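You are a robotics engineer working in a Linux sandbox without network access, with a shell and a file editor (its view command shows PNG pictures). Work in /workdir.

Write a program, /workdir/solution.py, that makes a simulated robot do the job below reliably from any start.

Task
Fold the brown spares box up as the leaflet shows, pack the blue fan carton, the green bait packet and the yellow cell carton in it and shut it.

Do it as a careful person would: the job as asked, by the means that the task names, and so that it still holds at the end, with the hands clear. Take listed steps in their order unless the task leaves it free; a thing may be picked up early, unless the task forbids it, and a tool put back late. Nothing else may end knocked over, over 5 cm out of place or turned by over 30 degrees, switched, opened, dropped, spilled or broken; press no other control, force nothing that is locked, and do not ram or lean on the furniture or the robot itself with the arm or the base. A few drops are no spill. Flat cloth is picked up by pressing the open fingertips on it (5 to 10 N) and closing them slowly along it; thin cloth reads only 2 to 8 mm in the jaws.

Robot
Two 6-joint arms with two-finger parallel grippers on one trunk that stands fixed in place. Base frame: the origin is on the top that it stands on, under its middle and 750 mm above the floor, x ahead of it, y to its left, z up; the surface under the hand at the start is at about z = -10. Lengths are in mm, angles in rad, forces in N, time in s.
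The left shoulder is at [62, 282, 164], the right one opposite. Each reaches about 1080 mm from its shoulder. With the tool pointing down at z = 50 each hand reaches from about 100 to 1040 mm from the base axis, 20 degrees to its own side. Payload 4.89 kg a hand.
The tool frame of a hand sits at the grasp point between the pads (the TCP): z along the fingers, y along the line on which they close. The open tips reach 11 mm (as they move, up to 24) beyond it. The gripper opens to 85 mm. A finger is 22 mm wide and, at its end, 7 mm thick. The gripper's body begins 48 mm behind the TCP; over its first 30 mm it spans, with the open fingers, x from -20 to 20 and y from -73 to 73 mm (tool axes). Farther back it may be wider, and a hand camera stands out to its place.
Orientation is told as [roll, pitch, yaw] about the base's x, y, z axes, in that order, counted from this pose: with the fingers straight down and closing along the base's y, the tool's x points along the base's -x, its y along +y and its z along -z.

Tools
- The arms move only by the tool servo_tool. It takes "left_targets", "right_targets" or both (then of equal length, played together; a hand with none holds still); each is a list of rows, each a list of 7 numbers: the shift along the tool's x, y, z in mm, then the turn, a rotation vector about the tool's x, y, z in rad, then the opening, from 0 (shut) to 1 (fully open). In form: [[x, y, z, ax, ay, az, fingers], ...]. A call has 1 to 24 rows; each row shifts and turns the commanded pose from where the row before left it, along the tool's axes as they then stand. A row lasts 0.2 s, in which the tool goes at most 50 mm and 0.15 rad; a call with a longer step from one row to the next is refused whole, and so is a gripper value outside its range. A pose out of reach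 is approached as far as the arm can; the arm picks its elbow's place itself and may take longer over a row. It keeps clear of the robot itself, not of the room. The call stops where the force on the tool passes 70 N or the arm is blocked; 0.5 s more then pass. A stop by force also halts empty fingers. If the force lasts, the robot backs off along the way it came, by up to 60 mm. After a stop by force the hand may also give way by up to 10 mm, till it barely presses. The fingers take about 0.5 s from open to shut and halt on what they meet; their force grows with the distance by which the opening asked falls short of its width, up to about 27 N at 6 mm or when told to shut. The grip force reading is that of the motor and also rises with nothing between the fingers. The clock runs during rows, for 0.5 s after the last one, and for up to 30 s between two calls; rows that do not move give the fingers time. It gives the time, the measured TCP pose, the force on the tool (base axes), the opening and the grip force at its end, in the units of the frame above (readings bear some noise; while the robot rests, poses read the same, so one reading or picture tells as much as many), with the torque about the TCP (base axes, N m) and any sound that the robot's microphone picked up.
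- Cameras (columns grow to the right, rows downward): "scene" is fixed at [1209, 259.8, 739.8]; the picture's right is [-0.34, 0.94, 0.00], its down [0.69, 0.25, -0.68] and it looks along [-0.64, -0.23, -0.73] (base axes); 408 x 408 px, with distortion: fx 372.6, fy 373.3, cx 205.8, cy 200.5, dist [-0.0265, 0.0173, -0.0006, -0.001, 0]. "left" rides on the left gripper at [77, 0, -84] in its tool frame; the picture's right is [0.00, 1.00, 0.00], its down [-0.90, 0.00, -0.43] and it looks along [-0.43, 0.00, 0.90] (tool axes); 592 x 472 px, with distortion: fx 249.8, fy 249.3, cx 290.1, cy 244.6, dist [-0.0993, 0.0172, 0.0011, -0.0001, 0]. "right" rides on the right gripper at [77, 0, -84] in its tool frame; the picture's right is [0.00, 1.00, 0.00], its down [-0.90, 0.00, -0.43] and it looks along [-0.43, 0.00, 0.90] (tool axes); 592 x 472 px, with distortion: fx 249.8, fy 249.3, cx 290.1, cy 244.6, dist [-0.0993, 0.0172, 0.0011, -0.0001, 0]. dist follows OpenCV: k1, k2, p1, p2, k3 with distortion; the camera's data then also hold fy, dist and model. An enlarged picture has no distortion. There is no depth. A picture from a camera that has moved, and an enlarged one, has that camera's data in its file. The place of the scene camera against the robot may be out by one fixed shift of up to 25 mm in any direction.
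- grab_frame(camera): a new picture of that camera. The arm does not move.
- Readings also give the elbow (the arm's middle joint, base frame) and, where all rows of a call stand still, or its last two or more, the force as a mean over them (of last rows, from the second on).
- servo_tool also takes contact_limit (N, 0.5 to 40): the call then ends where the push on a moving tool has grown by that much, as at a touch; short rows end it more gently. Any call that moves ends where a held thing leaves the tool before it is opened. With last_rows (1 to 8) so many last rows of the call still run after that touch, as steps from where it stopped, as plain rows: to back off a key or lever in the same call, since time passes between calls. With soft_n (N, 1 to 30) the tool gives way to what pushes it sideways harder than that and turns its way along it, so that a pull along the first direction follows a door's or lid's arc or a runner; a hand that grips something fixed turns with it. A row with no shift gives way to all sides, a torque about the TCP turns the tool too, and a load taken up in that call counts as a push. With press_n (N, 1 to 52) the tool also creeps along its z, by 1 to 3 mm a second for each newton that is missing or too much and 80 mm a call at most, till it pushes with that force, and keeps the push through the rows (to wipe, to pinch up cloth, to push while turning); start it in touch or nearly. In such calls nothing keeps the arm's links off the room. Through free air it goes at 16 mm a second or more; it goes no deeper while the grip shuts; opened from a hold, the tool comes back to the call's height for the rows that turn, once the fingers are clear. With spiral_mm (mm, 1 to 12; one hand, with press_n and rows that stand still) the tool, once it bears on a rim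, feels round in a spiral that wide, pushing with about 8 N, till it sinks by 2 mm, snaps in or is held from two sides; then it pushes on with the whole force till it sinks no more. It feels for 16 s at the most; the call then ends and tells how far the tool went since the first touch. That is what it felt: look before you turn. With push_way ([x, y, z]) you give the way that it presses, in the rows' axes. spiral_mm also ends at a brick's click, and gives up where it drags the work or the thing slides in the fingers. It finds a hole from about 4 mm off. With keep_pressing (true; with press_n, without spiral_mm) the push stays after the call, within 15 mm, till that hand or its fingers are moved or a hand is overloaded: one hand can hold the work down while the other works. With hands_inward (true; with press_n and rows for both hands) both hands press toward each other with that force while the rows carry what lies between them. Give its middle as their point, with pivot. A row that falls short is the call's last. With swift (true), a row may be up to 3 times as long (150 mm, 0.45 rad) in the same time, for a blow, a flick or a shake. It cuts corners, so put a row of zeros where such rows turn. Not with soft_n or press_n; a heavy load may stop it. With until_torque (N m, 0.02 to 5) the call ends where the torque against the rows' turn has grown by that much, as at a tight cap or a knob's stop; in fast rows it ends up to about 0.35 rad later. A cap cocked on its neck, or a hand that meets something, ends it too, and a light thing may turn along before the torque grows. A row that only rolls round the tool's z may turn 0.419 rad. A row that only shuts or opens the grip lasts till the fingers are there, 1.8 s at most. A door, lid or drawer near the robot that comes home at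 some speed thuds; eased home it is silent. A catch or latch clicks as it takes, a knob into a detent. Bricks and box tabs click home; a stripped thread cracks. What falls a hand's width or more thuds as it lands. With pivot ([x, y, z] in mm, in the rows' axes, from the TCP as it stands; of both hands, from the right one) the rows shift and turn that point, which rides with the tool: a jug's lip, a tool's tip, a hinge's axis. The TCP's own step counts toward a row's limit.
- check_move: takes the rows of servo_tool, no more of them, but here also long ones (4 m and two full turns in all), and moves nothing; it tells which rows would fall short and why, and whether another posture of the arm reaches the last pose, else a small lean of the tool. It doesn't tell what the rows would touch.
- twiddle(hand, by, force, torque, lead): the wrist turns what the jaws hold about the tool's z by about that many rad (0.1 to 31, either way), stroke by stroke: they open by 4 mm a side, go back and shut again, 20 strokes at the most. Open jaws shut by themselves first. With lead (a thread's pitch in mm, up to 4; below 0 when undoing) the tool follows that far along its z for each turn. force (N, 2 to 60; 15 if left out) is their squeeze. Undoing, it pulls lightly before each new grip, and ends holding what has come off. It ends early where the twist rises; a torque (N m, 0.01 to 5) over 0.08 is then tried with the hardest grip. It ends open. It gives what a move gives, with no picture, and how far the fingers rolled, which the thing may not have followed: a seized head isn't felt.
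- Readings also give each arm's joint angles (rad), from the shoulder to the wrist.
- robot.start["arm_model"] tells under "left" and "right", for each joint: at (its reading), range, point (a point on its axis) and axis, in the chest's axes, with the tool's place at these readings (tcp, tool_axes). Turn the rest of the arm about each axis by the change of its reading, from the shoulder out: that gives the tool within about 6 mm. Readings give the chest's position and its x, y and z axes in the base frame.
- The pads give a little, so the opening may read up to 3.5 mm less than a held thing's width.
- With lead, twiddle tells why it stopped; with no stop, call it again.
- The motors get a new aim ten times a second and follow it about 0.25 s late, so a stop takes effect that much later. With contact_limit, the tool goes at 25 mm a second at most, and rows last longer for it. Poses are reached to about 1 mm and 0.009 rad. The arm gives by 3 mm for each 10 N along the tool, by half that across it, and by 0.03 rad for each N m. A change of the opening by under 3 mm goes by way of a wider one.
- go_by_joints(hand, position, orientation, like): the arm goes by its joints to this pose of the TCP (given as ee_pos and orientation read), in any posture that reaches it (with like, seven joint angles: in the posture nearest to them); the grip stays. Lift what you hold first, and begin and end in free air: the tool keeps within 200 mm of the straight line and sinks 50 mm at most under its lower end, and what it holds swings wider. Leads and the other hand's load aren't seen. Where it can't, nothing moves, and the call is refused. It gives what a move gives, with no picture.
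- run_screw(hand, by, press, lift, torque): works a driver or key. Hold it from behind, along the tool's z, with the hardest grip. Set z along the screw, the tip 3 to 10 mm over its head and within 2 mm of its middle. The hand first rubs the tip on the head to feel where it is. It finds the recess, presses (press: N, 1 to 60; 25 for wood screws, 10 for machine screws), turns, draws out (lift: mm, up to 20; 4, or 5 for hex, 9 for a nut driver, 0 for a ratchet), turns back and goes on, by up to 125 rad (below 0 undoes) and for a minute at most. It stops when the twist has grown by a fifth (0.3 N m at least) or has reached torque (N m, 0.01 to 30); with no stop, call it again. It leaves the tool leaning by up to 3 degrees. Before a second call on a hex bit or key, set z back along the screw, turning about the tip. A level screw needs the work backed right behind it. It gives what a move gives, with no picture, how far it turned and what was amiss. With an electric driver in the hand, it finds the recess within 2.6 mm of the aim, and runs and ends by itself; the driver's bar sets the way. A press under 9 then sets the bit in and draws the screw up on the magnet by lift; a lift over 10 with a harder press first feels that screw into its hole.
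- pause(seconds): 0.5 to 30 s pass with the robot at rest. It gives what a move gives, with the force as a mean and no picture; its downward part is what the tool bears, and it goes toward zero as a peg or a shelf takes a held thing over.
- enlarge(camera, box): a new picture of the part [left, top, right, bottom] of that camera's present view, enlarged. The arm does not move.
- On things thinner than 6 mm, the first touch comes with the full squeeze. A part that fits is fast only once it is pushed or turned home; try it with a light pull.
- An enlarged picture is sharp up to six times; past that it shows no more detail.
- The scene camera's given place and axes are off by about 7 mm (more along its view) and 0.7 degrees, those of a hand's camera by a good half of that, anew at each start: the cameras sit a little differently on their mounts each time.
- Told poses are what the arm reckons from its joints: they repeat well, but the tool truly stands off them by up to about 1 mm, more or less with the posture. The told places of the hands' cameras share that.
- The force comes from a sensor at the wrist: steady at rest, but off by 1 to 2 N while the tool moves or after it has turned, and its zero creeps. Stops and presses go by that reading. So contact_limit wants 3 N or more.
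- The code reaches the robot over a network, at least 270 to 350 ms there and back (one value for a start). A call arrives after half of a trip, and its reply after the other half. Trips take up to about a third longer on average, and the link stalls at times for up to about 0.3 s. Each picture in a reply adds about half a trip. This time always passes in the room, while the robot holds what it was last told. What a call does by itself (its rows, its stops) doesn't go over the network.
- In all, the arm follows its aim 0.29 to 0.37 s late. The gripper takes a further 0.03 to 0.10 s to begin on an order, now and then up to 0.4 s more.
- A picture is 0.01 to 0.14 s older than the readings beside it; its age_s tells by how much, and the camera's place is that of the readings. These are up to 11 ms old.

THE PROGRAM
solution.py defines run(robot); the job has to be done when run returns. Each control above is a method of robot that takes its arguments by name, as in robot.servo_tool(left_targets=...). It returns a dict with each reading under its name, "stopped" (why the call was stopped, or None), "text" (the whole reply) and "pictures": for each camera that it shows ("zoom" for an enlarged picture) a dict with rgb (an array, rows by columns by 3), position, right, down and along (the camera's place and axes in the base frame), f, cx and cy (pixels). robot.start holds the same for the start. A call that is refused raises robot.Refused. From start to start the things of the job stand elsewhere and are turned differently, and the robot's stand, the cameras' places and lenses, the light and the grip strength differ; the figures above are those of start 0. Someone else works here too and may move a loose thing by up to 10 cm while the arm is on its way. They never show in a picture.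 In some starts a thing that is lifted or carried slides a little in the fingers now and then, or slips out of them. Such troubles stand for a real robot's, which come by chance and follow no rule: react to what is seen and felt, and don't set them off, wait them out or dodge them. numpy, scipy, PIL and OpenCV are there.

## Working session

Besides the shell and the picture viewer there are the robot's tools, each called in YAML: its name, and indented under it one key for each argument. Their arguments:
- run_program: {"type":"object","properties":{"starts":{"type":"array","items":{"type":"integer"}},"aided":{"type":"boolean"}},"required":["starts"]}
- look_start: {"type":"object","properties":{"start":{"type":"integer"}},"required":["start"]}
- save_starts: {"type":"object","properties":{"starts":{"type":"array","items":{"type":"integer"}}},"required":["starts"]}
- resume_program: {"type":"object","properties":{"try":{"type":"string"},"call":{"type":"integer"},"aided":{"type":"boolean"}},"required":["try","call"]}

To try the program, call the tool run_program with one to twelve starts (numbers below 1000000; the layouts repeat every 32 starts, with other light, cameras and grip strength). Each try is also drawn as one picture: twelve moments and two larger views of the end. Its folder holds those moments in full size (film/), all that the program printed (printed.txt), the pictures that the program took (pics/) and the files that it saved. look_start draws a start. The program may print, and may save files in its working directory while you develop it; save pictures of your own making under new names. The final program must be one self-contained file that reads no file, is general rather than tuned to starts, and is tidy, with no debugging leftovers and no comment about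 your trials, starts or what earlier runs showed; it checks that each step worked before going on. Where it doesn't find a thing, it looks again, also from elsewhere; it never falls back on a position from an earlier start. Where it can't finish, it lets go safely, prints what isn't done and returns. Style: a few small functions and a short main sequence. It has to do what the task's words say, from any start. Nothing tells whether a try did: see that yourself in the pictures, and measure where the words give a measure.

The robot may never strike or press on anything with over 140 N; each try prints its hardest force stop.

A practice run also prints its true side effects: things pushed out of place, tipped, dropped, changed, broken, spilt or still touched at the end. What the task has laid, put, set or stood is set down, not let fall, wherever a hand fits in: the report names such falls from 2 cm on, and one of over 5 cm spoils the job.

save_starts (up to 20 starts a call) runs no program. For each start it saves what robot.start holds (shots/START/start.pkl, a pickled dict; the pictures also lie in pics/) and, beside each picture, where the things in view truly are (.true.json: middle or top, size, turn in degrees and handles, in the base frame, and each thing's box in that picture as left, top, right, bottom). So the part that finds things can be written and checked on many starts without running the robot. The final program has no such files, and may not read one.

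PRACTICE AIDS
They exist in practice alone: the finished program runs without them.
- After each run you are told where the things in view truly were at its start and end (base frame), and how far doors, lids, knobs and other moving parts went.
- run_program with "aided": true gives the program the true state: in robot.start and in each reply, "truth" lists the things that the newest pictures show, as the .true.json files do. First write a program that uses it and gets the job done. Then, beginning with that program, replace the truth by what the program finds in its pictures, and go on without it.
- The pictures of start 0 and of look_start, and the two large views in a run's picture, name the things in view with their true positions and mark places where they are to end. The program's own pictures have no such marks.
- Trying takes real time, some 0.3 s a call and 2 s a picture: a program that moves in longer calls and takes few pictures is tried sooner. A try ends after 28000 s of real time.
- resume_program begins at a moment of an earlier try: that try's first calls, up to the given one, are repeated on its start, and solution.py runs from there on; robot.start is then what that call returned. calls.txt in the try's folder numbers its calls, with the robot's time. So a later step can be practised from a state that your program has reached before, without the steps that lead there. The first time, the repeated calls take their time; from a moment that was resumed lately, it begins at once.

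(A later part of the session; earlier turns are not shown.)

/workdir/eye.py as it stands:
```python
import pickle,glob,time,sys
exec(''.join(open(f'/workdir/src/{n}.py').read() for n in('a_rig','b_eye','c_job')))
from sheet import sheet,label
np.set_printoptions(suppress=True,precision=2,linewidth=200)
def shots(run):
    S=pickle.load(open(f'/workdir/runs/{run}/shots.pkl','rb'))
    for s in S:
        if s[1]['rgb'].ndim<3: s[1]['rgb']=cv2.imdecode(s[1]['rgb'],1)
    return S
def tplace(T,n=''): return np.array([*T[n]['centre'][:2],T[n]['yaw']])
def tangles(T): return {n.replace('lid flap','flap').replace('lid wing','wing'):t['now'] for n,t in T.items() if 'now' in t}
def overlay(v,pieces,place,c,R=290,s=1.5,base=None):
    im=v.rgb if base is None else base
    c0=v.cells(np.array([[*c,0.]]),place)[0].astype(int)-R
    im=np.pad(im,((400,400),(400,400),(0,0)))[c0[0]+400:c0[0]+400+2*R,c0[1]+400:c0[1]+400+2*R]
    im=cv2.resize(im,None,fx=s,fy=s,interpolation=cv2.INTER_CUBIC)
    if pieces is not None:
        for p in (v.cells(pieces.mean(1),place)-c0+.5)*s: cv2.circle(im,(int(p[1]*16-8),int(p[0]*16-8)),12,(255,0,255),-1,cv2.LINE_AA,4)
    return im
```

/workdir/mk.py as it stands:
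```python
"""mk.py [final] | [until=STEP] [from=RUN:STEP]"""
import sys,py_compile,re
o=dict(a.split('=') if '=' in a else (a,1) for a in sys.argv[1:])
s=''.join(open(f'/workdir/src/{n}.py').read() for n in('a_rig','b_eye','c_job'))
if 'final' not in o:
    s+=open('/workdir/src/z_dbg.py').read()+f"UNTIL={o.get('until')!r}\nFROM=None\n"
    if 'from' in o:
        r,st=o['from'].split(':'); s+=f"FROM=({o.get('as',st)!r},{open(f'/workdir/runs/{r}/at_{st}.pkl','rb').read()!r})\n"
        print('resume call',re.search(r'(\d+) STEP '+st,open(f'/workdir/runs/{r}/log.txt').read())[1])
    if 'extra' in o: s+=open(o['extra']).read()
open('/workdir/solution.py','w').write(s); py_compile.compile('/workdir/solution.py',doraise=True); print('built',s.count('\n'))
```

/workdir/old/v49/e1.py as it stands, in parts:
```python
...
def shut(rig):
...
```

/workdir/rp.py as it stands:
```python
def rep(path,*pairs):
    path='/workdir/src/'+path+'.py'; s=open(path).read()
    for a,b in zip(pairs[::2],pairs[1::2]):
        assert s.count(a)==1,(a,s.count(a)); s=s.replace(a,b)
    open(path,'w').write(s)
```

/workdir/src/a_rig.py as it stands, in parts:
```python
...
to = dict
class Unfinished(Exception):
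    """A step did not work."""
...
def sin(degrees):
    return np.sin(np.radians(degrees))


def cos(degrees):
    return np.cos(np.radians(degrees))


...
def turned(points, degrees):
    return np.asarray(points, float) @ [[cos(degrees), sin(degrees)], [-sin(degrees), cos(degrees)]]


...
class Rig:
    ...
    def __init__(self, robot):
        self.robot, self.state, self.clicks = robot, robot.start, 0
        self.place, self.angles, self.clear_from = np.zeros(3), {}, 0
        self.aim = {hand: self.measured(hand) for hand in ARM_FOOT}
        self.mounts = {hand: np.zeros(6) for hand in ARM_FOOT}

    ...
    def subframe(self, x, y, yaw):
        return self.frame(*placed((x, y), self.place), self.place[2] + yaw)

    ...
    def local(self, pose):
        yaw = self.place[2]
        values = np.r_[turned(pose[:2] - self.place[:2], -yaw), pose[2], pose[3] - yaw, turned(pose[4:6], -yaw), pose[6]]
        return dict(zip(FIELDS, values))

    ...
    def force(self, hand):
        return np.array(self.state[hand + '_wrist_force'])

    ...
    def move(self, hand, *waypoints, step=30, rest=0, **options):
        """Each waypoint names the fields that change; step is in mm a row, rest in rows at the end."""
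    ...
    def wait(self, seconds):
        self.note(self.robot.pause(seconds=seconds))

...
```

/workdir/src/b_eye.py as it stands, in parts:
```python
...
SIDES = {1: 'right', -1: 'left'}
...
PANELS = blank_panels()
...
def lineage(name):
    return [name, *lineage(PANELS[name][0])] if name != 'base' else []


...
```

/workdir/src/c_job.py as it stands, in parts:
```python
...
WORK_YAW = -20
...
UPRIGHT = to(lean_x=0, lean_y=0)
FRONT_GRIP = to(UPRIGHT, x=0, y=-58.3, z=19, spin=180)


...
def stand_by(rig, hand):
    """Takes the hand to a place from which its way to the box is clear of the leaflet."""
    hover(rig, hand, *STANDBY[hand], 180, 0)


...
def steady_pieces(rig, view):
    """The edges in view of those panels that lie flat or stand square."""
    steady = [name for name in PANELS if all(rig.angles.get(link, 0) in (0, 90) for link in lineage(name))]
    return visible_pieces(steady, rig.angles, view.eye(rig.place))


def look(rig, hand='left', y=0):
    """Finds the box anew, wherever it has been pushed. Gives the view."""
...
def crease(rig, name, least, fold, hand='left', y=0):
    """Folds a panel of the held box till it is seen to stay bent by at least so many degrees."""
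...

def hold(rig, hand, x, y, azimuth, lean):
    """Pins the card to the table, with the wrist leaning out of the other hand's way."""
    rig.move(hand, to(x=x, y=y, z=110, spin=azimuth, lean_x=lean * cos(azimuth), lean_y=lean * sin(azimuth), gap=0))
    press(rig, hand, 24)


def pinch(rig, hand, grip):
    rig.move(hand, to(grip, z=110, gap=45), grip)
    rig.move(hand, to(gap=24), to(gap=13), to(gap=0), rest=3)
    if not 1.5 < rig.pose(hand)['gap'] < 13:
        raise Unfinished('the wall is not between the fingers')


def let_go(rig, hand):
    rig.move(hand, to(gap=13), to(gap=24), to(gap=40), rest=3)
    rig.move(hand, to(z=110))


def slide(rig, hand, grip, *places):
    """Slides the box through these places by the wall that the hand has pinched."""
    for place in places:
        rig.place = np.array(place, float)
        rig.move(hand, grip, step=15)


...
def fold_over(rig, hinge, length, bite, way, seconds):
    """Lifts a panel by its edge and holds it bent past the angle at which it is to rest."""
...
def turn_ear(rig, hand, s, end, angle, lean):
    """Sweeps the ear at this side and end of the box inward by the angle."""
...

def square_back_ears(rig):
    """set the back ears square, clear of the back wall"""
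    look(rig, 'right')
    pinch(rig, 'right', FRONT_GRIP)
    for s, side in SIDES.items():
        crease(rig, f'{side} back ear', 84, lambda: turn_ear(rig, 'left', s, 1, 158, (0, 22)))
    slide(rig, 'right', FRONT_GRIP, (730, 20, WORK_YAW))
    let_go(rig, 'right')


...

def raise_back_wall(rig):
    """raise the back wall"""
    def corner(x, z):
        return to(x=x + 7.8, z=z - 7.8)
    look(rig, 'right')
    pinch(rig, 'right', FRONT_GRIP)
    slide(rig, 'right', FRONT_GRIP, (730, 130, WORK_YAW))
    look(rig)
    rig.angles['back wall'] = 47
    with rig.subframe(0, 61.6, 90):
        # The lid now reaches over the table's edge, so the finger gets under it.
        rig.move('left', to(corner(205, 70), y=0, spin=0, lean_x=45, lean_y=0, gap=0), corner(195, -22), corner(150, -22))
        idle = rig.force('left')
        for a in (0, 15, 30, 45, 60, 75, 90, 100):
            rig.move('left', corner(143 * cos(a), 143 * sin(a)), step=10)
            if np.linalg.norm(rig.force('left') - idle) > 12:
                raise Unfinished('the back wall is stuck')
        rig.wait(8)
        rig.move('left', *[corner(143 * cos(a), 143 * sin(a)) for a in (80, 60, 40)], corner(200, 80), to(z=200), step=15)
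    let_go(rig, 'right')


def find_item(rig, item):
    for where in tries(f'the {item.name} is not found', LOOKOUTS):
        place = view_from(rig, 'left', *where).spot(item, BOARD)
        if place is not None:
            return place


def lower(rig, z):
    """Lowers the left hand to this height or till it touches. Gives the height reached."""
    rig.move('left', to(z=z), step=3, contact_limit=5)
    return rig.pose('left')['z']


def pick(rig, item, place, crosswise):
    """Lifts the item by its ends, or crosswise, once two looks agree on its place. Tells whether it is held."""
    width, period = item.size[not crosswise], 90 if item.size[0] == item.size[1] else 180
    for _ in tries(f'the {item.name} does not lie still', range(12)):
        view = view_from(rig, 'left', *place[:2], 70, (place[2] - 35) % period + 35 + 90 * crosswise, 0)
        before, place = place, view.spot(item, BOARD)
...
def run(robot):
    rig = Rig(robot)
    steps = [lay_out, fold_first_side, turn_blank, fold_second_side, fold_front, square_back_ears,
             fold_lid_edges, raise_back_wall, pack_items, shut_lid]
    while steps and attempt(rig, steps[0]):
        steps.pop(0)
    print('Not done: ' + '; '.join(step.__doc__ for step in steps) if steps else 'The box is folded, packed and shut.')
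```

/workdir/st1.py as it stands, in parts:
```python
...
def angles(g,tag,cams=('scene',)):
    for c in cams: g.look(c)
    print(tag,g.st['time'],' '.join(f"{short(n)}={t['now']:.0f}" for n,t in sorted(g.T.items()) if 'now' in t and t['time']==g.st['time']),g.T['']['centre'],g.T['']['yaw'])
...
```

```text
truly, parts that move: brown spares box left front ear turns from 90 (shut) to 0 (open) degrees: -0 at the start, -56.5 to 138 on the way, 89.6 at the end; brown spares box left side turns from 90 (shut) to 0 (open) degrees: -0 at the start, -0 to 153.9 on the way, 90 at the end; brown spares box wall top turns from 90 (shut) to 0 (open) degrees: -0 at the start, -0 to 98.5 on the way, 88.6 at the end; brown spares box inner wall turns from 90 (shut) to 0 (open) degrees: 0 at the start, -1.5 to 108.9 on the way, 91.9 at the end; brown spares box front wall turns from 90 (shut) to 0 (open) degrees: -0 at the start, -0.1 to 90.6 on the way, 89.4 at the end; brown spares box left back ear turns from 90 (shut) to 0 (open) degrees: 0 at the start, -56.5 to 157.7 on the way, 89.4 at the end; brown spares box back wall turns from 90 (shut) to 0 (open) degrees: -0 at the start, -0.2 to 90.6 on the way, 87.2 at the end; brown spares box left lid wing turns from 90 (shut) to 0 (open) degrees: 0 at the start, 0 to 164 on the way, 97.1 at the end
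300 The box is folded, packed and shut.

start 87: the program ran to its end; ended at 960 s after 308 calls; force stops 0; side effects: none; picture: runs/058_start87/film.png
truly, at the start (base frame, mm): brown spares box middle [801.0, 47.0, -8.0], turned 61.0 degrees; blue fan carton middle [451.0, -34.0, 11.0], turned 155.0 degrees; brown spares box inside top [799.0, 48.0, -7.0], turned 61.0 degrees; green bait packet middle [420.0, -114.0, 11.0], turned 159.0 degrees; yellow cell carton middle [390.0, -193.0, 12.0], turned 162.0 degrees; box leaflet middle [779.0, -310.0, 123.0], turned 179.0 degrees; brown spares box lid flap middle [592.0, 161.0, -8.0], turned to 0.0 degrees (shut 90.0, open 0.0); brown spares box lid middle [657.0, 125.0, -8.0], turned to -0.0 degrees (shut 90.0, open 0.0); brown spares box left lid wing middle [610.0, 44.0, -8.0], turned to 0.0 degrees (shut 90.0, open 0.0); brown spares box right lid wing middle [700.0, 208.0, -8.0], turned to 0.0 degrees (shut 90.0, open 0.0); brown spares box back wall middle [727.0, 87.0, -8.0], turned to -0.0 degrees (shut 90.0, open 0.0); brown spares box left back ear middle [678.0, -4.0, -8.0], turned to 0.0 degrees (shut 90.0, open 0.0); brown spares box left side middle [751.0, -45.0, -8.0], turned to -0.0 degrees (shut 90.0, open 0.0); brown spares box left front ear middle [827.0, -86.0, -8.0], turned to -0.0 degrees (shut 90.0, open 0.0); brown spares box right back ear middle [777.0, 178.0, -8.0], turned to 0.0 degrees (shut 90.0, open 0.0); narrow parts board middle [420.0, -114.0, -4.0], turned 159.0 degrees
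truly, at the end (base frame, mm): brown spares box middle [729.0, 123.0, -8.0], turned -20.0 degrees; blue fan carton middle [691.0, 121.0, 2.0], turned 157.0 degrees; brown spares box inside top [730.0, 125.0, -7.0], turned -20.0 degrees; green bait packet middle [765.0, 142.0, 2.0], turned 71.0 degrees; yellow cell carton middle [757.0, 95.0, 3.0], turned 68.0 degrees; brown spares box wall top middle [710.0, 68.0, 37.0], turned to 85.3 degrees (shut 90.0, open 0.0); brown spares box back wall middle [751.0, 182.0, 14.0], turned to 87.2 degrees (shut 90.0, open 0.0); brown spares box lid middle [732.0, 130.0, 37.0], turned to 92.4 degrees (shut 90.0, open 0.0); brown spares box lid flap middle [712.0, 76.0, 19.0], turned to 85.6 degrees (shut 90.0, open 0.0); brown spares box front wall middle [709.0, 65.0, 14.0], turned to 89.4 degrees (shut 90.0, open 0.0); brown spares box inner wall middle [711.0, 71.0, 15.0], turned to 95.3 degrees (shut 90.0, open 0.0); brown spares box right back ear middle [802.0, 159.0, 14.0], turned to 89.3 degrees (shut 90.0, open 0.0); brown spares box left back ear middle [696.0, 197.0, 14.0], turned to 89.4 degrees (shut 90.0, open 0.0); brown spares box right lid wing middle [802.0, 102.0, 21.0], turned to 96.8 degrees (shut 90.0, open 0.0); brown spares box left lid wing middle [660.0, 153.0, 21.0], turned to 97.2 degrees (shut 90.0, open 0.0); brown spares box right side middle [806.0, 96.0, 14.0], turned to 89.5 degrees (shut 90.0, open 0.0)
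truly, parts that move: brown spares box lid flap turns from 90 (shut) to 0 (open) degrees: 0 at the start, -0.1 to 108 on the way, 85.6 at the end; brown spares box lid turns from 90 (shut) to 0 (open) degrees: -0 at the start, -0.5 to 92.4 on the way, 92.4 at the end; brown spares box left lid wing turns from 90 (shut) to 0 (open) degrees: 0 at the start, 0 to 164.4 on the way, 97.2 at the end; brown spares box right lid wing turns from 90 (shut) to 0 (open) degrees: 0 at the start, 0 to 163.6 on the way, 96.8 at the end; brown spares box back wall turns from 90 (shut) to 0 (open) degrees: -0 at the start, -0.2 to 90.6 on the way, 87.2 at the end; brown spares box left back ear turns from 90 (shut) to 0 (open) degrees: 0 at the start, -48.5 to 155.4 on the way, 89.4 at the end; brown spares box left side turns from 90 (shut) to 0 (open) degrees: -0 at the start, -0 to 151.6 on the way, 89.9 at the end; brown spares box left front ear turns from 90 (shut) to 0 (open) degrees: -0 at the start, -48.6 to 135.9 on the way, 89.6 at the end
308 The box is folded, packed and shut.
```

View /workdir/runs/058_start55/film.png

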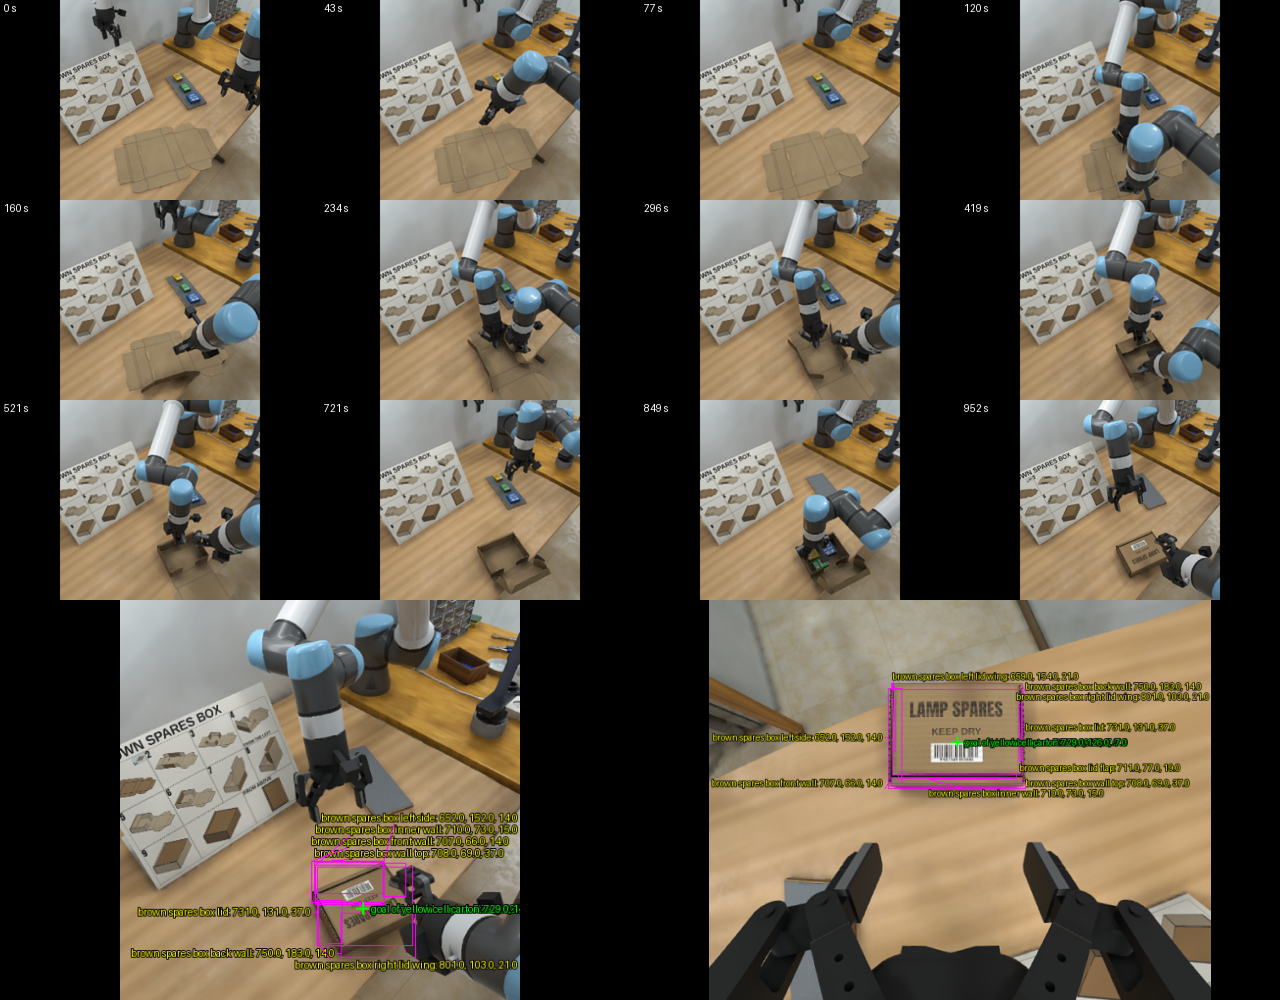

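```bash
cd /workdir && mkdir -p old/v58 && cp src/*.py old/v58/; python mk.py final; cp solution.py old/v58/solution_final.py; grep -h STEP runs/058_start55/log.txt; grep -c PRINT runs/058*/log.txt; grep -h SPOT runs/058_start55/log.txt | head -40
```

```text
built 811
0 STEP lay_out 0 0
32 STEP fold_first_side 94 105
48 STEP turn_blank 154 194
66 STEP fold_second_side 194 243
96 STEP fold_front 298 426
144 STEP square_back_ears 454 696
168 STEP fold_lid_edges 530 817
200 STEP raise_back_wall 637 1018
223 STEP pack_items 700 1123
283 STEP shut_lid 861 1297
runs/058_start35/log.txt:1
runs/058_start43/log.txt:1
runs/058_start44/log.txt:1
runs/058_start49/log.txt:1
runs/058_start50/log.txt:1
runs/058_start51/log.txt:1
runs/058_start53/log.txt:1
runs/058_start55/log.txt:1
runs/058_start59/log.txt:1
runs/058_start62/log.txt:1
runs/058_start77/log.txt:1
runs/058_start87/log.txt:1
3 SPOT blu [452.2 -29.8  64.7]
5 SPOT gre [ 420.4 -108.2  156.1]
7 SPOT yel None
10 SPOT yel [ 387.8 -196.3  -18.4]
228 SPOT blu [440.  -38.4 155.5]
228 SPOT gre None
228 SPOT yel None
231 SPOT blu [450.6 -33.8  65.4]
233 SPOT blu [450.6 -33.7 155.2]
235 SPOT blu [450.5 -33.8  65.2]
245 SPOT blu [691.1 128.9 158.8]
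245 SPOT gre None
245 SPOT yel None
248 SPOT gre [ 417.8 -111.2  -23.7]
251 SPOT gre [ 419.2 -112.5  158.6]
253 SPOT gre [ 419.2 -112.6  158.6]
263 SPOT blu [691.4 129.2  69. ]
263 SPOT gre [761.  147.6  73.2]
263 SPOT yel None
266 SPOT yel None
269 SPOT yel [ 387.7 -191.6  -17.8]
271 SPOT yel [ 388.4 -191.9  163. ]
273 SPOT yel [ 388.6 -191.9  163. ]
283 SPOT blu [691.5 129.2  67.8]
283 SPOT gre [762.9 146.9  73. ]
283 SPOT yel [756.6 100.5  68.5]
307 SPOT blu None
307 SPOT gre None
307 SPOT yel None
```

```bash
cd /workdir && cat ed.py | head -30; python - <<'E'
from rp import rep
rep('c_job',
"FRONT_GRIP = to(UPRIGHT, x=0, y=-58.3, z=19, spin=180)\n","BACK_WALL_REST = 47\n",
"""    steady = [name for name in PANELS if all(rig.angles.get(link, 0) in (0, 90) for link in lineage(name))]
""","""    level = [name for name in PANELS if not rig.tipped or 'back wall' in lineage(name)]
    steady = [name for name in level if all(rig.angles.get(link, 0) in (0, 90) for link in lineage(name))]
""",
"""def hold(rig, hand, x, y, azimuth, lean):""","""def hold(rig, hand, x, y, azimuth, lean, twist=0, z=110):""",
"to(x=x, y=y, z=110, spin=azimuth, lean_x=lean","to(x=x, y=y, z=z, spin=azimuth + twist, lean_x=lean",
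'''def pinch(rig, hand, grip):
    rig.move(hand, to(grip, z=110, gap=45), grip)
''','''def front_grip(tipped):
    """The pinch on the front wall while the box is tipped back by so many degrees."""
    y, z = turned((-119.9, 17.5), -tipped) + (61.6, 1.5)
    return to(x=0, y=y, z=z, spin=180, lean_x=0, lean_y=tipped)


def drawn_back(grip):
    return to(grip, y=grip['y'] + 92 * sin(grip['lean_y']), z=grip['z'] + 92 * cos(grip['lean_y']), gap=45)


def pinch(rig, hand, grip):
    rig.move(hand, drawn_back(grip), grip)
''',
'''    rig.move(hand, to(gap=13), to(gap=24), to(gap=40), rest=3)
    rig.move(hand, to(z=110))
''','''    rig.move(hand, to(gap=13), to(gap=24), to(gap=40), rest=3)
    rig.move(hand, drawn_back(rig.local(rig.aim[hand])))
''',
"""fold_front, square_back_ears,
             fold_lid_edges, raise_back_wall, pack_items, shut_lid]""","""fold_front, raise_back_wall,
             tip_back, fold_lid_edges, stand_up, pack_items, shut_lid]""")
rep('a_rig',"self.place, self.angles, self.clear_from = np.zeros(3), {}, 0","self.place, self.angles, self.tipped, self.clear_from = np.zeros(3), {}, 0, 0")
s=open('src/c_job.py').read()
a=s.index('def square_back_ears'); b=s.index('def find_item')
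s=s[:a]+'''def raise_back_wall(rig):
    """set the back ears square and raise the back wall behind them"""
    def corner(x, z):
        return to(x=x + 7.8, z=z - 7.8)
    look(rig, 'right')
    pinch(rig, 'right', front_grip(0))
    slide(rig, 'right', front_grip(0), (730, 130, WORK_YAW))
    look(rig)
    for s, side in SIDES.items():
        crease(rig, f'{side} back ear', 84, lambda: turn_ear(rig, 'left', s, 1, 158, (0, 22)))
    rig.angles['back wall'] = BACK_WALL_REST
    with rig.subframe(0, 61.6, 90):
        # The lid reaches over the table's edge, so the finger gets under it.
        rig.move('left', to(corner(205, 70), y=0, spin=0, lean_x=45, lean_y=0, gap=0), corner(195, -22), corner(150, -22))
        idle = rig.force('left')
        for a in (0, 15, 30, 45, 60, 75, 90, 100):
            rig.move('left', corner(143 * cos(a), 143 * sin(a)), step=10)
            if np.linalg.norm(rig.force('left') - idle) > 12:
                raise Unfinished('the back wall is stuck')
        rig.wait(8)
        rig.move('left', *[corner(143 * cos(a), 143 * sin(a)) for a in (80, 60, 40)], corner(200, 80), to(z=200), step=15)
    let_go(rig, 'right')


def rock(rig, angle):
    """Tips the box about its back edge to this angle, sliding it so that the lid comes down on the table."""
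    stand_by(rig, 'right')
    look(rig, y=110 * bool(rig.tipped))
    pinch(rig, 'left', front_grip(rig.tipped))
    for tipped in np.linspace(rig.tipped, angle, 7)[1:]:
        slide(rig, 'left', front_grip(tipped), (730, 130 - 110 * tipped / BACK_WALL_REST, WORK_YAW))
    rig.tipped, rig.angles['back wall'] = angle, BACK_WALL_REST - angle
    let_go(rig, 'left')


def tip_back(rig):
    """tip the box back onto its lid"""
    rock(rig, BACK_WALL_REST)


def fold_lid_edges(rig):
    """fold the lid's wings and flap"""
    look(rig, y=110)
    hold(rig, 'right', 0, 135, 270, 28, twist=-90, z=150)
    way = (18, 29), (0, 29), (-12, 28), (-24, 22), (-32, 14), (-36, 12)
    for s, side in SIDES.items():
        crease(rig, f'{side} wing', 84, lambda: fold_over(rig, (77 * s, 185, 90 - 90 * s), 37, 6.5, way, 8), y=175)
    # The flap is bent less: its spring against the front wall is what keeps the lid shut.
    crease(rig, 'flap', 44, lambda: fold_over(rig, (0, 219.8, 90), 36.2, 6.5, ((18, 27), (0, 27), (-6, 27)), 0.5), y=290)
    rig.move('right', to(z=150))


def stand_up(rig):
    """stand the box up again"""
    rock(rig, 0)


'''+s[b:]
open('src/c_job.py','w').write(s)
E
grep -A28 "STEP raise_back_wall" runs/057_start22/log.txt | cut -c1-150
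```

```text
import re,sys
def put(path,text):
    """replace top-level defs in path by those in text (append if new)"""
    s=open(path).read()
    for blk in re.split(r'\n(?=(?:def|class) )','\n'+text.strip('\n'))[1:]:
        name=re.match(r'(?:def|class) (\w+)',blk).group(1)
        m=re.search(r'^(?:def|class) '+name+r'\b.*?(?=^\S|\Z)(?<=\n)',s,re.S|re.M) 
        m=re.search(r'^(?:def|class) '+name+r'\b[^\n]*\n(?:[ \t][^\n]*\n|\n)*',s,re.M)
        blk=blk.rstrip('\n')+'\n\n\n'
        s=s[:m.start()]+blk+s[m.end():] if m else s.rstrip('\n')+'\n\n\n'+blk
    open(path,'w').write(s)
if __name__=='__main__': put(sys.argv[1],sys.stdin.read())
194 STEP raise_back_wall 612 1087
196 hover r(704.0 -58.9 180.4) g85 F2
197 LOOK 28 [728.6  18.5 -19.7] err [0.6 0.5 0.3] q 0.21 0.19 0.26 0.26
198 pinch r(0.1 -59.0 18.6) g45 F1
199 pinch r(0.0 -58.8 18.3) g10 F1
200 slide r(0.1 -59.2 18.3) g10 F1 box=(730,129,-20,0)
201 hover l(755.3 210.3 180.6) g85 F5
202 LOOK 29 [731.1 131.1 -19.9] err [2.1 1.1 0.1] q 0.23 0.23
204 raise_back_wall l(157.8 0.3 -28.8) g0 F7
205 raise_back_wall l(150.9 0.0 -7.6) g0 F7 l=2
206 raise_back_wall l(146.2 0.2 29.7) g0 F7 l=8
207 raise_back_wall l(131.9 0.0 64.0) g0 F7 l=12
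208 raise_back_wall l(109.0 0.1 93.9) g0 F7
209 raise_back_wall l(79.4 -0.1 116.5) g0 F7
210 raise_back_wall l(44.9 -0.2 130.7) g0 F7
211 raise_back_wall l(7.8 -0.1 135.5) g0 F7 l=10
212 raise_back_wall l(-16.4 -0.1 133.1) g0 F7 l=12
215 raise_back_wall l(207.5 0.6 199.1) g0 F6 bw=47
216 let_go r(-0.8 -60.2 18.3) g40 F0
217 let_go r(-0.9 -60.4 110.1) g40 F1
217 STEP pack_items 674 1201
219 hover r(381.0 -400.3 339.0) g85 F1 l=1
221 hover l(737.6 144.3 179.3) g85 F5
222 LOOK 30 [728.8 132.  -19.8] err [-0.2  2.   0.2] q 0.27 0.27
222 SPOT blu [447.6 -61.4  97.5] err [-9.4 -5.4] box [-199.1 -277.2]
222 SPOT gre [429.4  24.5  11.7] err [-9.6 -2.5] box [-245.3 -202.5]
222 SPOT yel [412.1 110.7  15.4] err [-9.9 -0.3] box [-290.8 -127.2]
224 hover l(448.0 -63.1 70.4) g85 F5
225 SPOT blu [456.  -54.9  98. ] err [-1.   1.1] box [-193.4 -268.2]
```

```bash
cd /workdir && python mk.py from=058_start55:square_back_ears as=raise_back_wall until=pack_items
```

```text
resume call 144
built 914
```

resume_program:
  try: "058_start55"
  call: 144
  aided: true

```text
start 55: the program ran to its end; ended at 693 s after 92 calls; force stops 0; side effects: none; picture: runs/059_start55/film.png
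truly, at the start (base frame, mm): brown spares box middle [801.0, 47.0, -8.0], turned 61.0 degrees; blue fan carton middle [451.0, -34.0, 11.0], turned 155.0 degrees; brown spares box inside top [799.0, 48.0, -7.0], turned 61.0 degrees; green bait packet middle [420.0, -114.0, 11.0], turned 159.0 degrees; yellow cell carton middle [390.0, -193.0, 12.0], turned 162.0 degrees; box leaflet middle [779.0, -301.0, 123.0], turned 177.0 degrees; brown spares box lid flap middle [592.0, 161.0, -8.0], turned to 0.0 degrees (shut 90.0, open 0.0); brown spares box lid middle [657.0, 125.0, -8.0], turned to -0.0 degrees (shut 90.0, open 0.0); brown spares box right lid wing middle [700.0, 208.0, -8.0], turned to 0.0 degrees (shut 90.0, open 0.0); brown spares box left lid wing middle [610.0, 44.0, -8.0], turned to 0.0 degrees (shut 90.0, open 0.0); brown spares box back wall middle [727.0, 87.0, -8.0], turned to -0.0 degrees (shut 90.0, open 0.0); brown spares box right back ear middle [777.0, 178.0, -8.0], turned to 0.0 degrees (shut 90.0, open 0.0); brown spares box left back ear middle [678.0, -4.0, -8.0], turned to 0.0 degrees (shut 90.0, open 0.0); brown spares box right side middle [851.0, 138.0, -8.0], turned to 0.0 degrees (shut 90.0, open 0.0); brown spares box left side middle [751.0, -45.0, -8.0], turned to -0.0 degrees (shut 90.0, open 0.0); narrow parts board middle [420.0, -114.0, -4.0], turned 159.0 degrees
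truly, at the end (base frame, mm): brown spares box middle [729.0, 23.0, -8.0], turned -20.0 degrees; blue fan carton middle [451.0, -34.0, 11.0], turned 155.0 degrees; brown spares box inside top [730.0, 25.0, -7.0], turned -20.0 degrees; green bait packet middle [420.0, -114.0, 11.0], turned 159.0 degrees; yellow cell carton middle [390.0, -193.0, 12.0], turned 162.0 degrees; brown spares box left lid wing middle [687.0, 180.0, 65.0], turned to 0.0 degrees (shut 90.0, open 0.0); brown spares box lid flap middle [788.0, 183.0, 126.0], turned to 17.8 degrees (shut 90.0, open 0.0); narrow parts board middle [420.0, -114.0, -4.0], turned 159.0 degrees; brown spares box lid middle [774.0, 147.0, 63.0], turned to 19.3 degrees (shut 90.0, open 0.0); brown spares box left front ear middle [660.0, -14.0, 14.0], turned to 89.6 degrees (shut 90.0, open 0.0); brown spares box wall top middle [709.0, -32.0, 37.0], turned to 85.5 degrees (shut 90.0, open 0.0); brown spares box left side middle [653.0, 51.0, 14.0], turned to 90.0 degrees (shut 90.0, open 0.0); brown spares box front wall middle [708.0, -35.0, 14.0], turned to 89.4 degrees (shut 90.0, open 0.0); brown spares box inner wall middle [711.0, -28.0, 15.0], turned to 93.6 degrees (shut 90.0, open 0.0); brown spares box left back ear middle [696.0, 96.0, 14.0], turned to 92.6 degrees (shut 90.0, open 0.0); brown spares box right front ear middle [759.0, -50.0, 14.0], turned to 89.6 degrees (shut 90.0, open 0.0)
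truly, parts that move: brown spares box lid flap turns from 90 (shut) to 0 (open) degrees: 0 at the start, 0 to 43.7 on the way, 17.8 at the end; brown spares box lid turns from 90 (shut) to 0 (open) degrees: -0 at the start, -0.5 to 41.6 on the way, 19.3 at the end; brown spares box right lid wing turns from 90 (shut) to 0 (open) degrees: 0 at the start, 0 to 0.1 on the way, 0.1 at the end; brown spares box left lid wing turns from 90 (shut) to 0 (open) degrees: 0 at the start, 0 to 0 on the way, 0 at the end; brown spares box back wall turns from 90 (shut) to 0 (open) degrees: -0 at the start, -0.9 to 45 on the way, 34.7 at the end; brown spares box right back ear turns from 90 (shut) to 0 (open) degrees: 0 at the start, -31 to 155.4 on the way, 89.8 at the end; brown spares box left back ear turns from 90 (shut) to 0 (open) degrees: 0 at the start, -46.3 to 159.9 on the way, 92.6 at the end; brown spares box right side turns from 90 (shut) to 0 (open) degrees: 0 at the start, 0 to 147.4 on the way, 89.7 at the end
31 Could not set the back ears square and raise the back wall behind them: the back wall is stuck.
78 Could not fold the lid's wings and flap: the box is not found again.
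88 Could not fold the lid's wings and flap: the box is not found again.
92 Not done: fold the lid's wings and flap; stand the box up again; pack the three things; shut the lid
```

```bash
cd /workdir; cut -c1-170 runs/059_start55/log.txt; cat sheet.py ov.py
```

```text
0 STEP raise_back_wall 454 0
1 hover r(700.0 47.0 179.7) g85 F3 wt=86 iw=93 fw=89 rfe=90 lfe=90 rs=90 ls=90 l=0 lbe=60 bw=0 rbe=60 lf=0 rlw=0 llw=0 box=(726,127,-21,0) blu=(451,-34,11,155,0) gre=(420
2 LOOK 0 [725.1 127.9 -21.1] err [-0.9  0.9 -0.1] q 0.31 0.31
3 pinch r(-0.0 -58.5 19.1) g45 F1
4 pinch r(-0.2 -58.5 18.5) g10 F1
5 slide r(-0.9 -58.0 18.7) g10 F1 box=(731,130,-20,0)
7 hover l(754.9 209.4 180.2) g85 F2
8 LOOK 1 [730.6 130.7 -20.4] err [-1.4  1.7 -0.4] q 0.27 0.27
10 turn_ear l(124.1 48.2 11.5) g0 F2
12 turn_ear l(55.3 30.4 11.5) g0 F2 rbe=155
14 turn_ear l(64.7 94.1 69.9) g0 F2 rbe=91
16 hover l(755.5 210.7 180.0) g85 F1
17 BEND right back ear 91 true 90.6
19 turn_ear l(-124.3 48.2 11.4) g0 F2
21 turn_ear l(-55.8 30.6 11.6) g0 F2 lbe=160
23 turn_ear l(-64.8 93.9 70.4) g0 F2 lbe=94
25 hover l(754.4 210.1 180.3) g85 F2
26 BEND left back ear 93 true 93.5
28 raise_back_wall l(167.4 -0.8 -26.4) g0 F22 l=3 box=(730,122,-20,0)
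29 raise_back_wall l(158.2 -1.0 -5.0) g0 F18 lf=44
30 raise_back_wall l(151.3 -0.9 32.2) g0 F13 l=21 lf=24 box=(730,124,-20,0)
31 raise_back_wall l(134.2 -1.3 65.5) g0 F6 l=41 lf=4 box=(731,126,-20,0)
31 PRINT ('Could not set the back ears square and raise the back wall behind them: the back wall is stuck.',)
32 withdraw l(1.1 193.3 169.8) g0 F2 lf=18 box=(731,130,-20,0)
33 hover l(560.5 400.0 251.1) g85 F1 l=11
34 withdraw r(-0.1 -58.8 18.9) g24 F1
35 withdraw r(-0.6 -58.6 170.3) g24 F1
36 hover r(480.6 -99.6 341.2) g85 F1
37 hover r(701.5 50.7 179.6) g85 F4
38 LOOK 4 [730.4 130.3 -20.6] err [-0.6  0.3 -0.6] q 0.27 0.28 0.27 0.27
39 pinch r(-0.2 -58.6 18.3) g45 F1
40 pinch r(-0.2 -58.2 18.5) g10 F1 iw=95
41 slide r(-0.6 -57.8 18.5) g10 F2
42 hover l(755.0 210.6 179.0) g85 F2
43 LOOK 5 [732.3 131.4 -20.6] err [ 1.3  1.4 -0.6] q 0.24 0.24
45 raise_back_wall l(158.3 0.1 -29.4) g0 F2
46 raise_back_wall l(151.5 0.1 -7.5) g0 F3 l=15
47 raise_back_wall l(146.7 0.6 29.3) g0 F2 l=21
48 raise_back_wall l(132.0 -0.1 63.7) g0 F2 l=28
49 raise_back_wall l(109.1 0.2 93.5) g0 F2 l=36
50 raise_back_wall l(80.1 0.2 116.3) g0 F1 l=40
51 raise_back_wall l(44.9 0.0 131.1) g0 F1
52 raise_back_wall l(8.3 -0.1 136.5) g0 F1 l=42
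53 raise_back_wall l(-17.2 0.2 133.3) g0 F2
56 raise_back_wall l(208.3 0.3 199.3) g0 F2 l=40 bw=36
57 let_go r(-1.7 -59.9 19.0) g40 F1
58 let_go r(-1.7 -60.2 111.1) g44 F1
58 STEP tip_back 627 287
59 hover r(480.4 -99.7 339.9) g85 F1 l=20
61 hover l(755.2 211.0 180.1) g85 F1
62 LOOK 6 [732.9 131.7 -20.3] err [ 1.9  1.7 -0.3] q 0.3 0.3
63 pinch l(0.8 -58.3 19.5) g45 F1
64 pinch l(0.7 -58.2 19.1) g10 F1 box=(732,133,-20,0)
65 slide l(0.3 -54.7 35.2) g10 F1 box=(729,113,-20,8)
66 slide l(0.3 -49.1 50.9) g10 F1 bw=34 box=(730,96,-20,16)
67 slide l(-0.0 -41.6 65.9) g10 F1 box=(730,81,-20,24)
68 slide l(0.8 -31.4 79.2) g10 F2 box=(733,66,-20,31)
69 slide l(0.5 -20.4 90.9) g10 F2 bw=38 box=(734,52,-20,39)
70 slide l(-0.6 -7.5 101.5) g10 F3 bw=45 box=(735,40,-20,46)
71 let_go l(-0.0 -7.2 101.0) g40 F3 bw=35 box=(729,23,-20,0)
72 let_go l(-0.7 60.1 163.7) g44 F3
72 STEP fold_lid_edges 657 322
73 hover l(755.5 203.3 179.5) g85 F2
75 hover l(749.5 220.3 220.0) g85 F2
77 hover l(755.3 210.0 160.1) g85 F2
78 LOOK 9 [730.  20. -20.] err [ 1. -3.  0.] q 0.05 0.14 0.04 0.1 0.0 0.1
78 PRINT ("Could not fold the lid's wings and flap: the box is not found again.",)
79 withdraw l(-41.3 187.2 169.8) g85 F2
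80 hover l(560.8 400.9 250.0) g85 F1
81 withdraw r(-193.7 -197.8 339.8) g85 F1
82 hover r(480.4 -99.7 339.7) g85 F1
83 hover l(755.0 203.3 180.4) g85 F2
85 hover l(749.8 220.6 219.8) g85 F1
87 hover l(755.6 210.1 160.0) g85 F2
88 LOOK 12 [730.  20. -20.] err [ 1. -3.  0.] q 0.04 0.14 0.04 0.12 0.01 0.11
88 PRINT ("Could not fold the lid's wings and flap: the box is not found again.",)
89 withdraw l(-41.2 187.6 170.6) g85 F2
90 hover l(559.2 399.3 249.3) g85 F1
91 withdraw r(-193.7 -197.8 339.8) g85 F1
92 hover r(479.6 -100.5 340.0) g85 F1
92 PRINT ("Not done: fold the lid's wings and flap; stand the box up again; pack the three things; shut the lid",)
END 362 {'wt': 86, 'iw': 95, 'fw': 89, 'rfe': 90, 'lfe': 90, 'rs': 90, 'ls': 90, 'l': 20, 'lbe': 94, 'bw': 35, 'rbe': 91, 'lf': 18, 'rlw': 0, 'llw': 0, 'box': (729, 23, -
import pickle,sys,cv2,numpy as np
from PIL import Image
def sheet(ims,cols,path,scale=1):
    ims=[cv2.resize(i,None,fx=scale,fy=scale,interpolation=cv2.INTER_AREA) for i in ims]
    ims+= [np.zeros_like(ims[0])]*(-len(ims)%cols)
    Image.fromarray(np.vstack([np.hstack(ims[i:i+cols]) for i in range(0,len(ims),cols)])).save(path)
def label(im,t):
    im=np.ascontiguousarray(im).copy(); cv2.putText(im,t,(5,22),0,.7,(255,255,0),2); return im
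if __name__=='__main__':
    S=pickle.load(open(f'runs/{sys.argv[1]}/shots.pkl','rb'))
    for s in S: s[1]["rgb"]=cv2.imdecode(s[1]["rgb"],1)
    sheet([label(S[int(i)][1]['rgb'],i+S[int(i)][0]) for i in sys.argv[2:]],3,'view/s.png')
"""ov.py RUN:idx ... overlays of the steady pieces at the true (or assumed) place"""
from eye import *
ims=[]
for a in sys.argv[1:]:
    run,i=a.split(':'); S=shots(run); tag,p,T,t=[s for s in S if s[1]['n']==int(i)][0]
    v=View(p,p['mount']); A=p['angles']; pl=tplace(T) if T else p['place']
    steady=[n for n in PANELS if all(A.get(k,0) in(0,90) for k in lineage(n))]
    ims.append(label(overlay(v,visible_pieces(steady,A,v.eye(pl)),pl,(0,80),R=240,s=1.1),a))
sheet(ims,3,'view/s.png')
```

View /workdir/runs/059_start55/film.png

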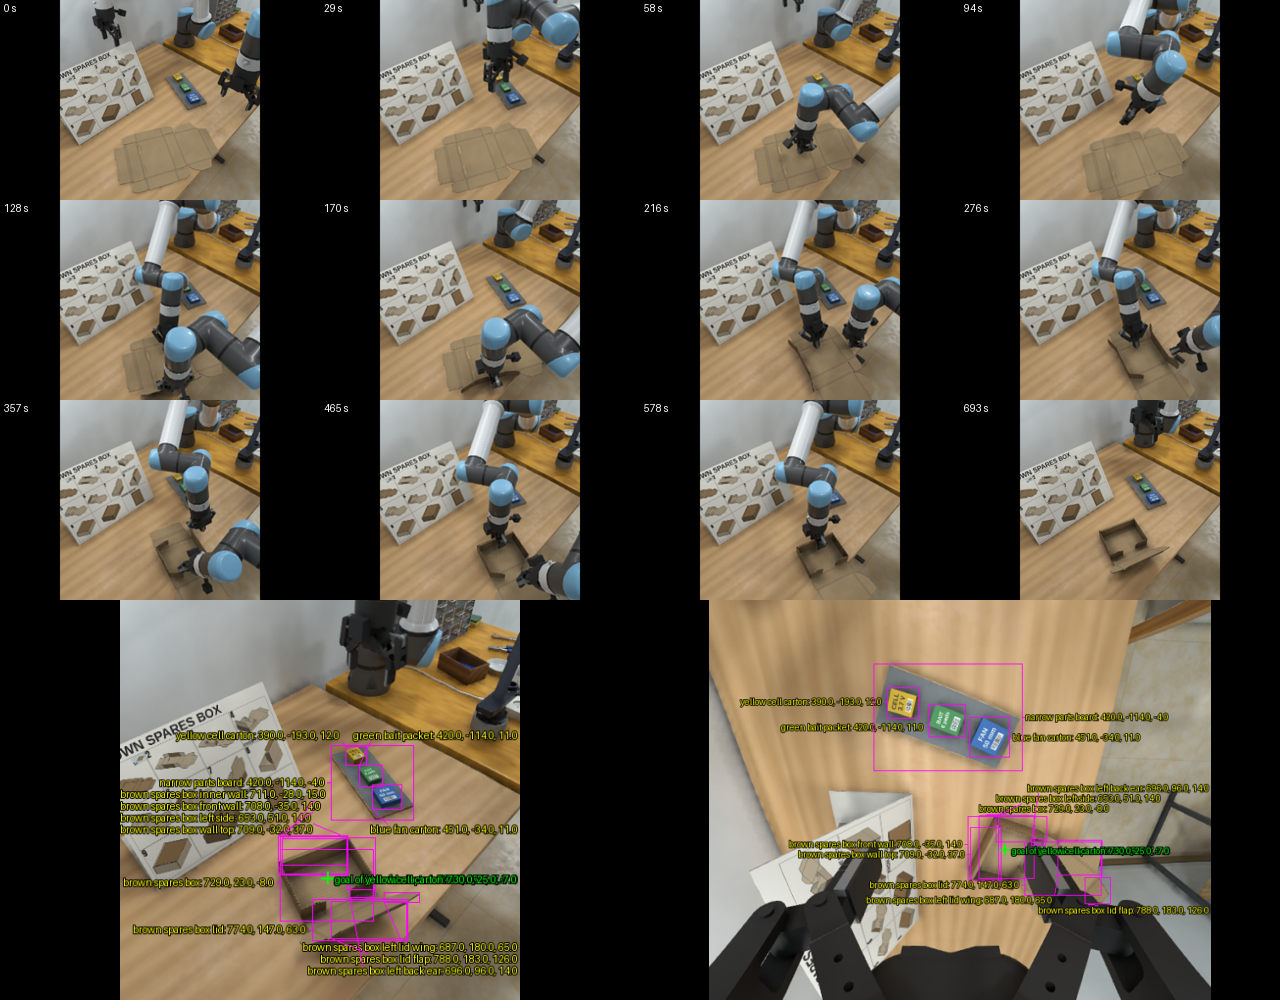

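```bash
cd /workdir && python - <<'E'
from rp import rep
rep('c_job',"to(corner(205, 70), y=0, spin=0, lean_x=45, lean_y=0, gap=0), corner(195, -22), corner(150, -22))",
"to(corner(215, 70), y=0, spin=0, lean_x=60, lean_y=0, gap=0), corner(212, -15), corner(190, -48), corner(143, -48))",
"to(x=x + 7.8, z=z - 7.8)","to(x=x + 5.5, z=z - 9.5)")
E
python mk.py from=058_start55:square_back_ears as=raise_back_wall until=pack_items
```

```text
resume call 144
built 914
```

resume_program:
  try: "058_start55"
  call: 144
  aided: true

```text
start 55: the program ran to its end; ended at 771 s after 109 calls; force stops 0; side effects: none; picture: runs/060_start55/film.png
truly, at the start (base frame, mm): brown spares box middle [801.0, 47.0, -8.0], turned 61.0 degrees; blue fan carton middle [451.0, -34.0, 11.0], turned 155.0 degrees; brown spares box inside top [799.0, 48.0, -7.0], turned 61.0 degrees; green bait packet middle [420.0, -114.0, 11.0], turned 159.0 degrees; yellow cell carton middle [390.0, -193.0, 12.0], turned 162.0 degrees; box leaflet middle [779.0, -301.0, 123.0], turned 177.0 degrees; brown spares box lid flap middle [592.0, 161.0, -8.0], turned to 0.0 degrees (shut 90.0, open 0.0); brown spares box lid middle [657.0, 125.0, -8.0], turned to -0.0 degrees (shut 90.0, open 0.0); brown spares box right lid wing middle [700.0, 208.0, -8.0], turned to 0.0 degrees (shut 90.0, open 0.0); brown spares box left lid wing middle [610.0, 44.0, -8.0], turned to 0.0 degrees (shut 90.0, open 0.0); brown spares box back wall middle [727.0, 87.0, -8.0], turned to -0.0 degrees (shut 90.0, open 0.0); brown spares box right back ear middle [777.0, 178.0, -8.0], turned to 0.0 degrees (shut 90.0, open 0.0); brown spares box left back ear middle [678.0, -4.0, -8.0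], turned to 0.0 degrees (shut 90.0, open 0.0); brown spares box right side middle [851.0, 138.0, -8.0], turned to 0.0 degrees (shut 90.0, open 0.0); brown spares box left side middle [751.0, -45.0, -8.0], turned to -0.0 degrees (shut 90.0, open 0.0); narrow parts board middle [420.0, -114.0, -4.0], turned 159.0 degrees
truly, at the end (base frame, mm): brown spares box middle [733.0, 130.0, -8.0], turned -20.0 degrees; blue fan carton middle [451.0, -34.0, 11.0], turned 155.0 degrees; brown spares box inside top [733.0, 131.0, -7.0], turned -20.0 degrees; green bait packet middle [420.0, -114.0, 11.0], turned 159.0 degrees; yellow cell carton middle [390.0, -193.0, 12.0], turned 162.0 degrees; brown spares box wall top middle [713.0, 75.0, 37.0], turned to 84.8 degrees (shut 90.0, open 0.0); brown spares box inner wall middle [714.0, 78.0, 15.0], turned to 94.3 degrees (shut 90.0, open 0.0); brown spares box front wall middle [712.0, 72.0, 14.0], turned to 89.4 degrees (shut 90.0, open 0.0); brown spares box left side middle [656.0, 157.0, 14.0], turned to 89.9 degrees (shut 90.0, open 0.0); brown spares box right side middle [809.0, 102.0, 14.0], turned to 89.6 degrees (shut 90.0, open 0.0); brown spares box left back ear middle [699.0, 203.0, 14.0], turned to 91.5 degrees (shut 90.0, open 0.0); brown spares box right back ear middle [805.0, 165.0, 14.0], turned to 90.9 degrees (shut 90.0, open 0.0); brown spares box back wall middle [759.0, 203.0, 7.0], turned to 43.2 degrees (shut 90.0, open 0.0); brown spares box lid middle [778.0, 258.0, 61.0], turned to -0.2 degrees (shut 90.0, open 0.0); brown spares box left lid wing middle [705.0, 274.0, 75.0], turned to 97.5 degrees (shut 90.0, open 0.0); brown spares box right lid wing middle [846.0, 224.0, 75.0], turned to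 97.4 degrees (shut 90.0, open 0.0)
truly, parts that move: brown spares box lid flap turns from 90 (shut) to 0 (open) degrees: 0 at the start, 0 to 100.6 on the way, 53.4 at the end; brown spares box lid turns from 90 (shut) to 0 (open) degrees: -0 at the start, -0.5 to 12.9 on the way, -0.2 at the end; brown spares box right lid wing turns from 90 (shut) to 0 (open) degrees: 0 at the start, 0 to 163.4 on the way, 97.4 at the end; brown spares box left lid wing turns from 90 (shut) to 0 (open) degrees: 0 at the start, 0 to 164 on the way, 97.5 at the end; brown spares box back wall turns from 90 (shut) to 0 (open) degrees: -0 at the start, -0 to 90.6 on the way, 43.2 at the end; brown spares box right back ear turns from 90 (shut) to 0 (open) degrees: 0 at the start, 0 to 157.2 on the way, 90.9 at the end; brown spares box left back ear turns from 90 (shut) to 0 (open) degrees: 0 at the start, 0 to 158.2 on the way, 91.5 at the end; brown spares box right side turns from 90 (shut) to 0 (open) degrees: 0 at the start, 0 to 89.9 on the way, 89.6 at the end
92 Could not stand the box up again: the wall is not between the fingers.
109 Not done: pack the three things; shut the lid
```

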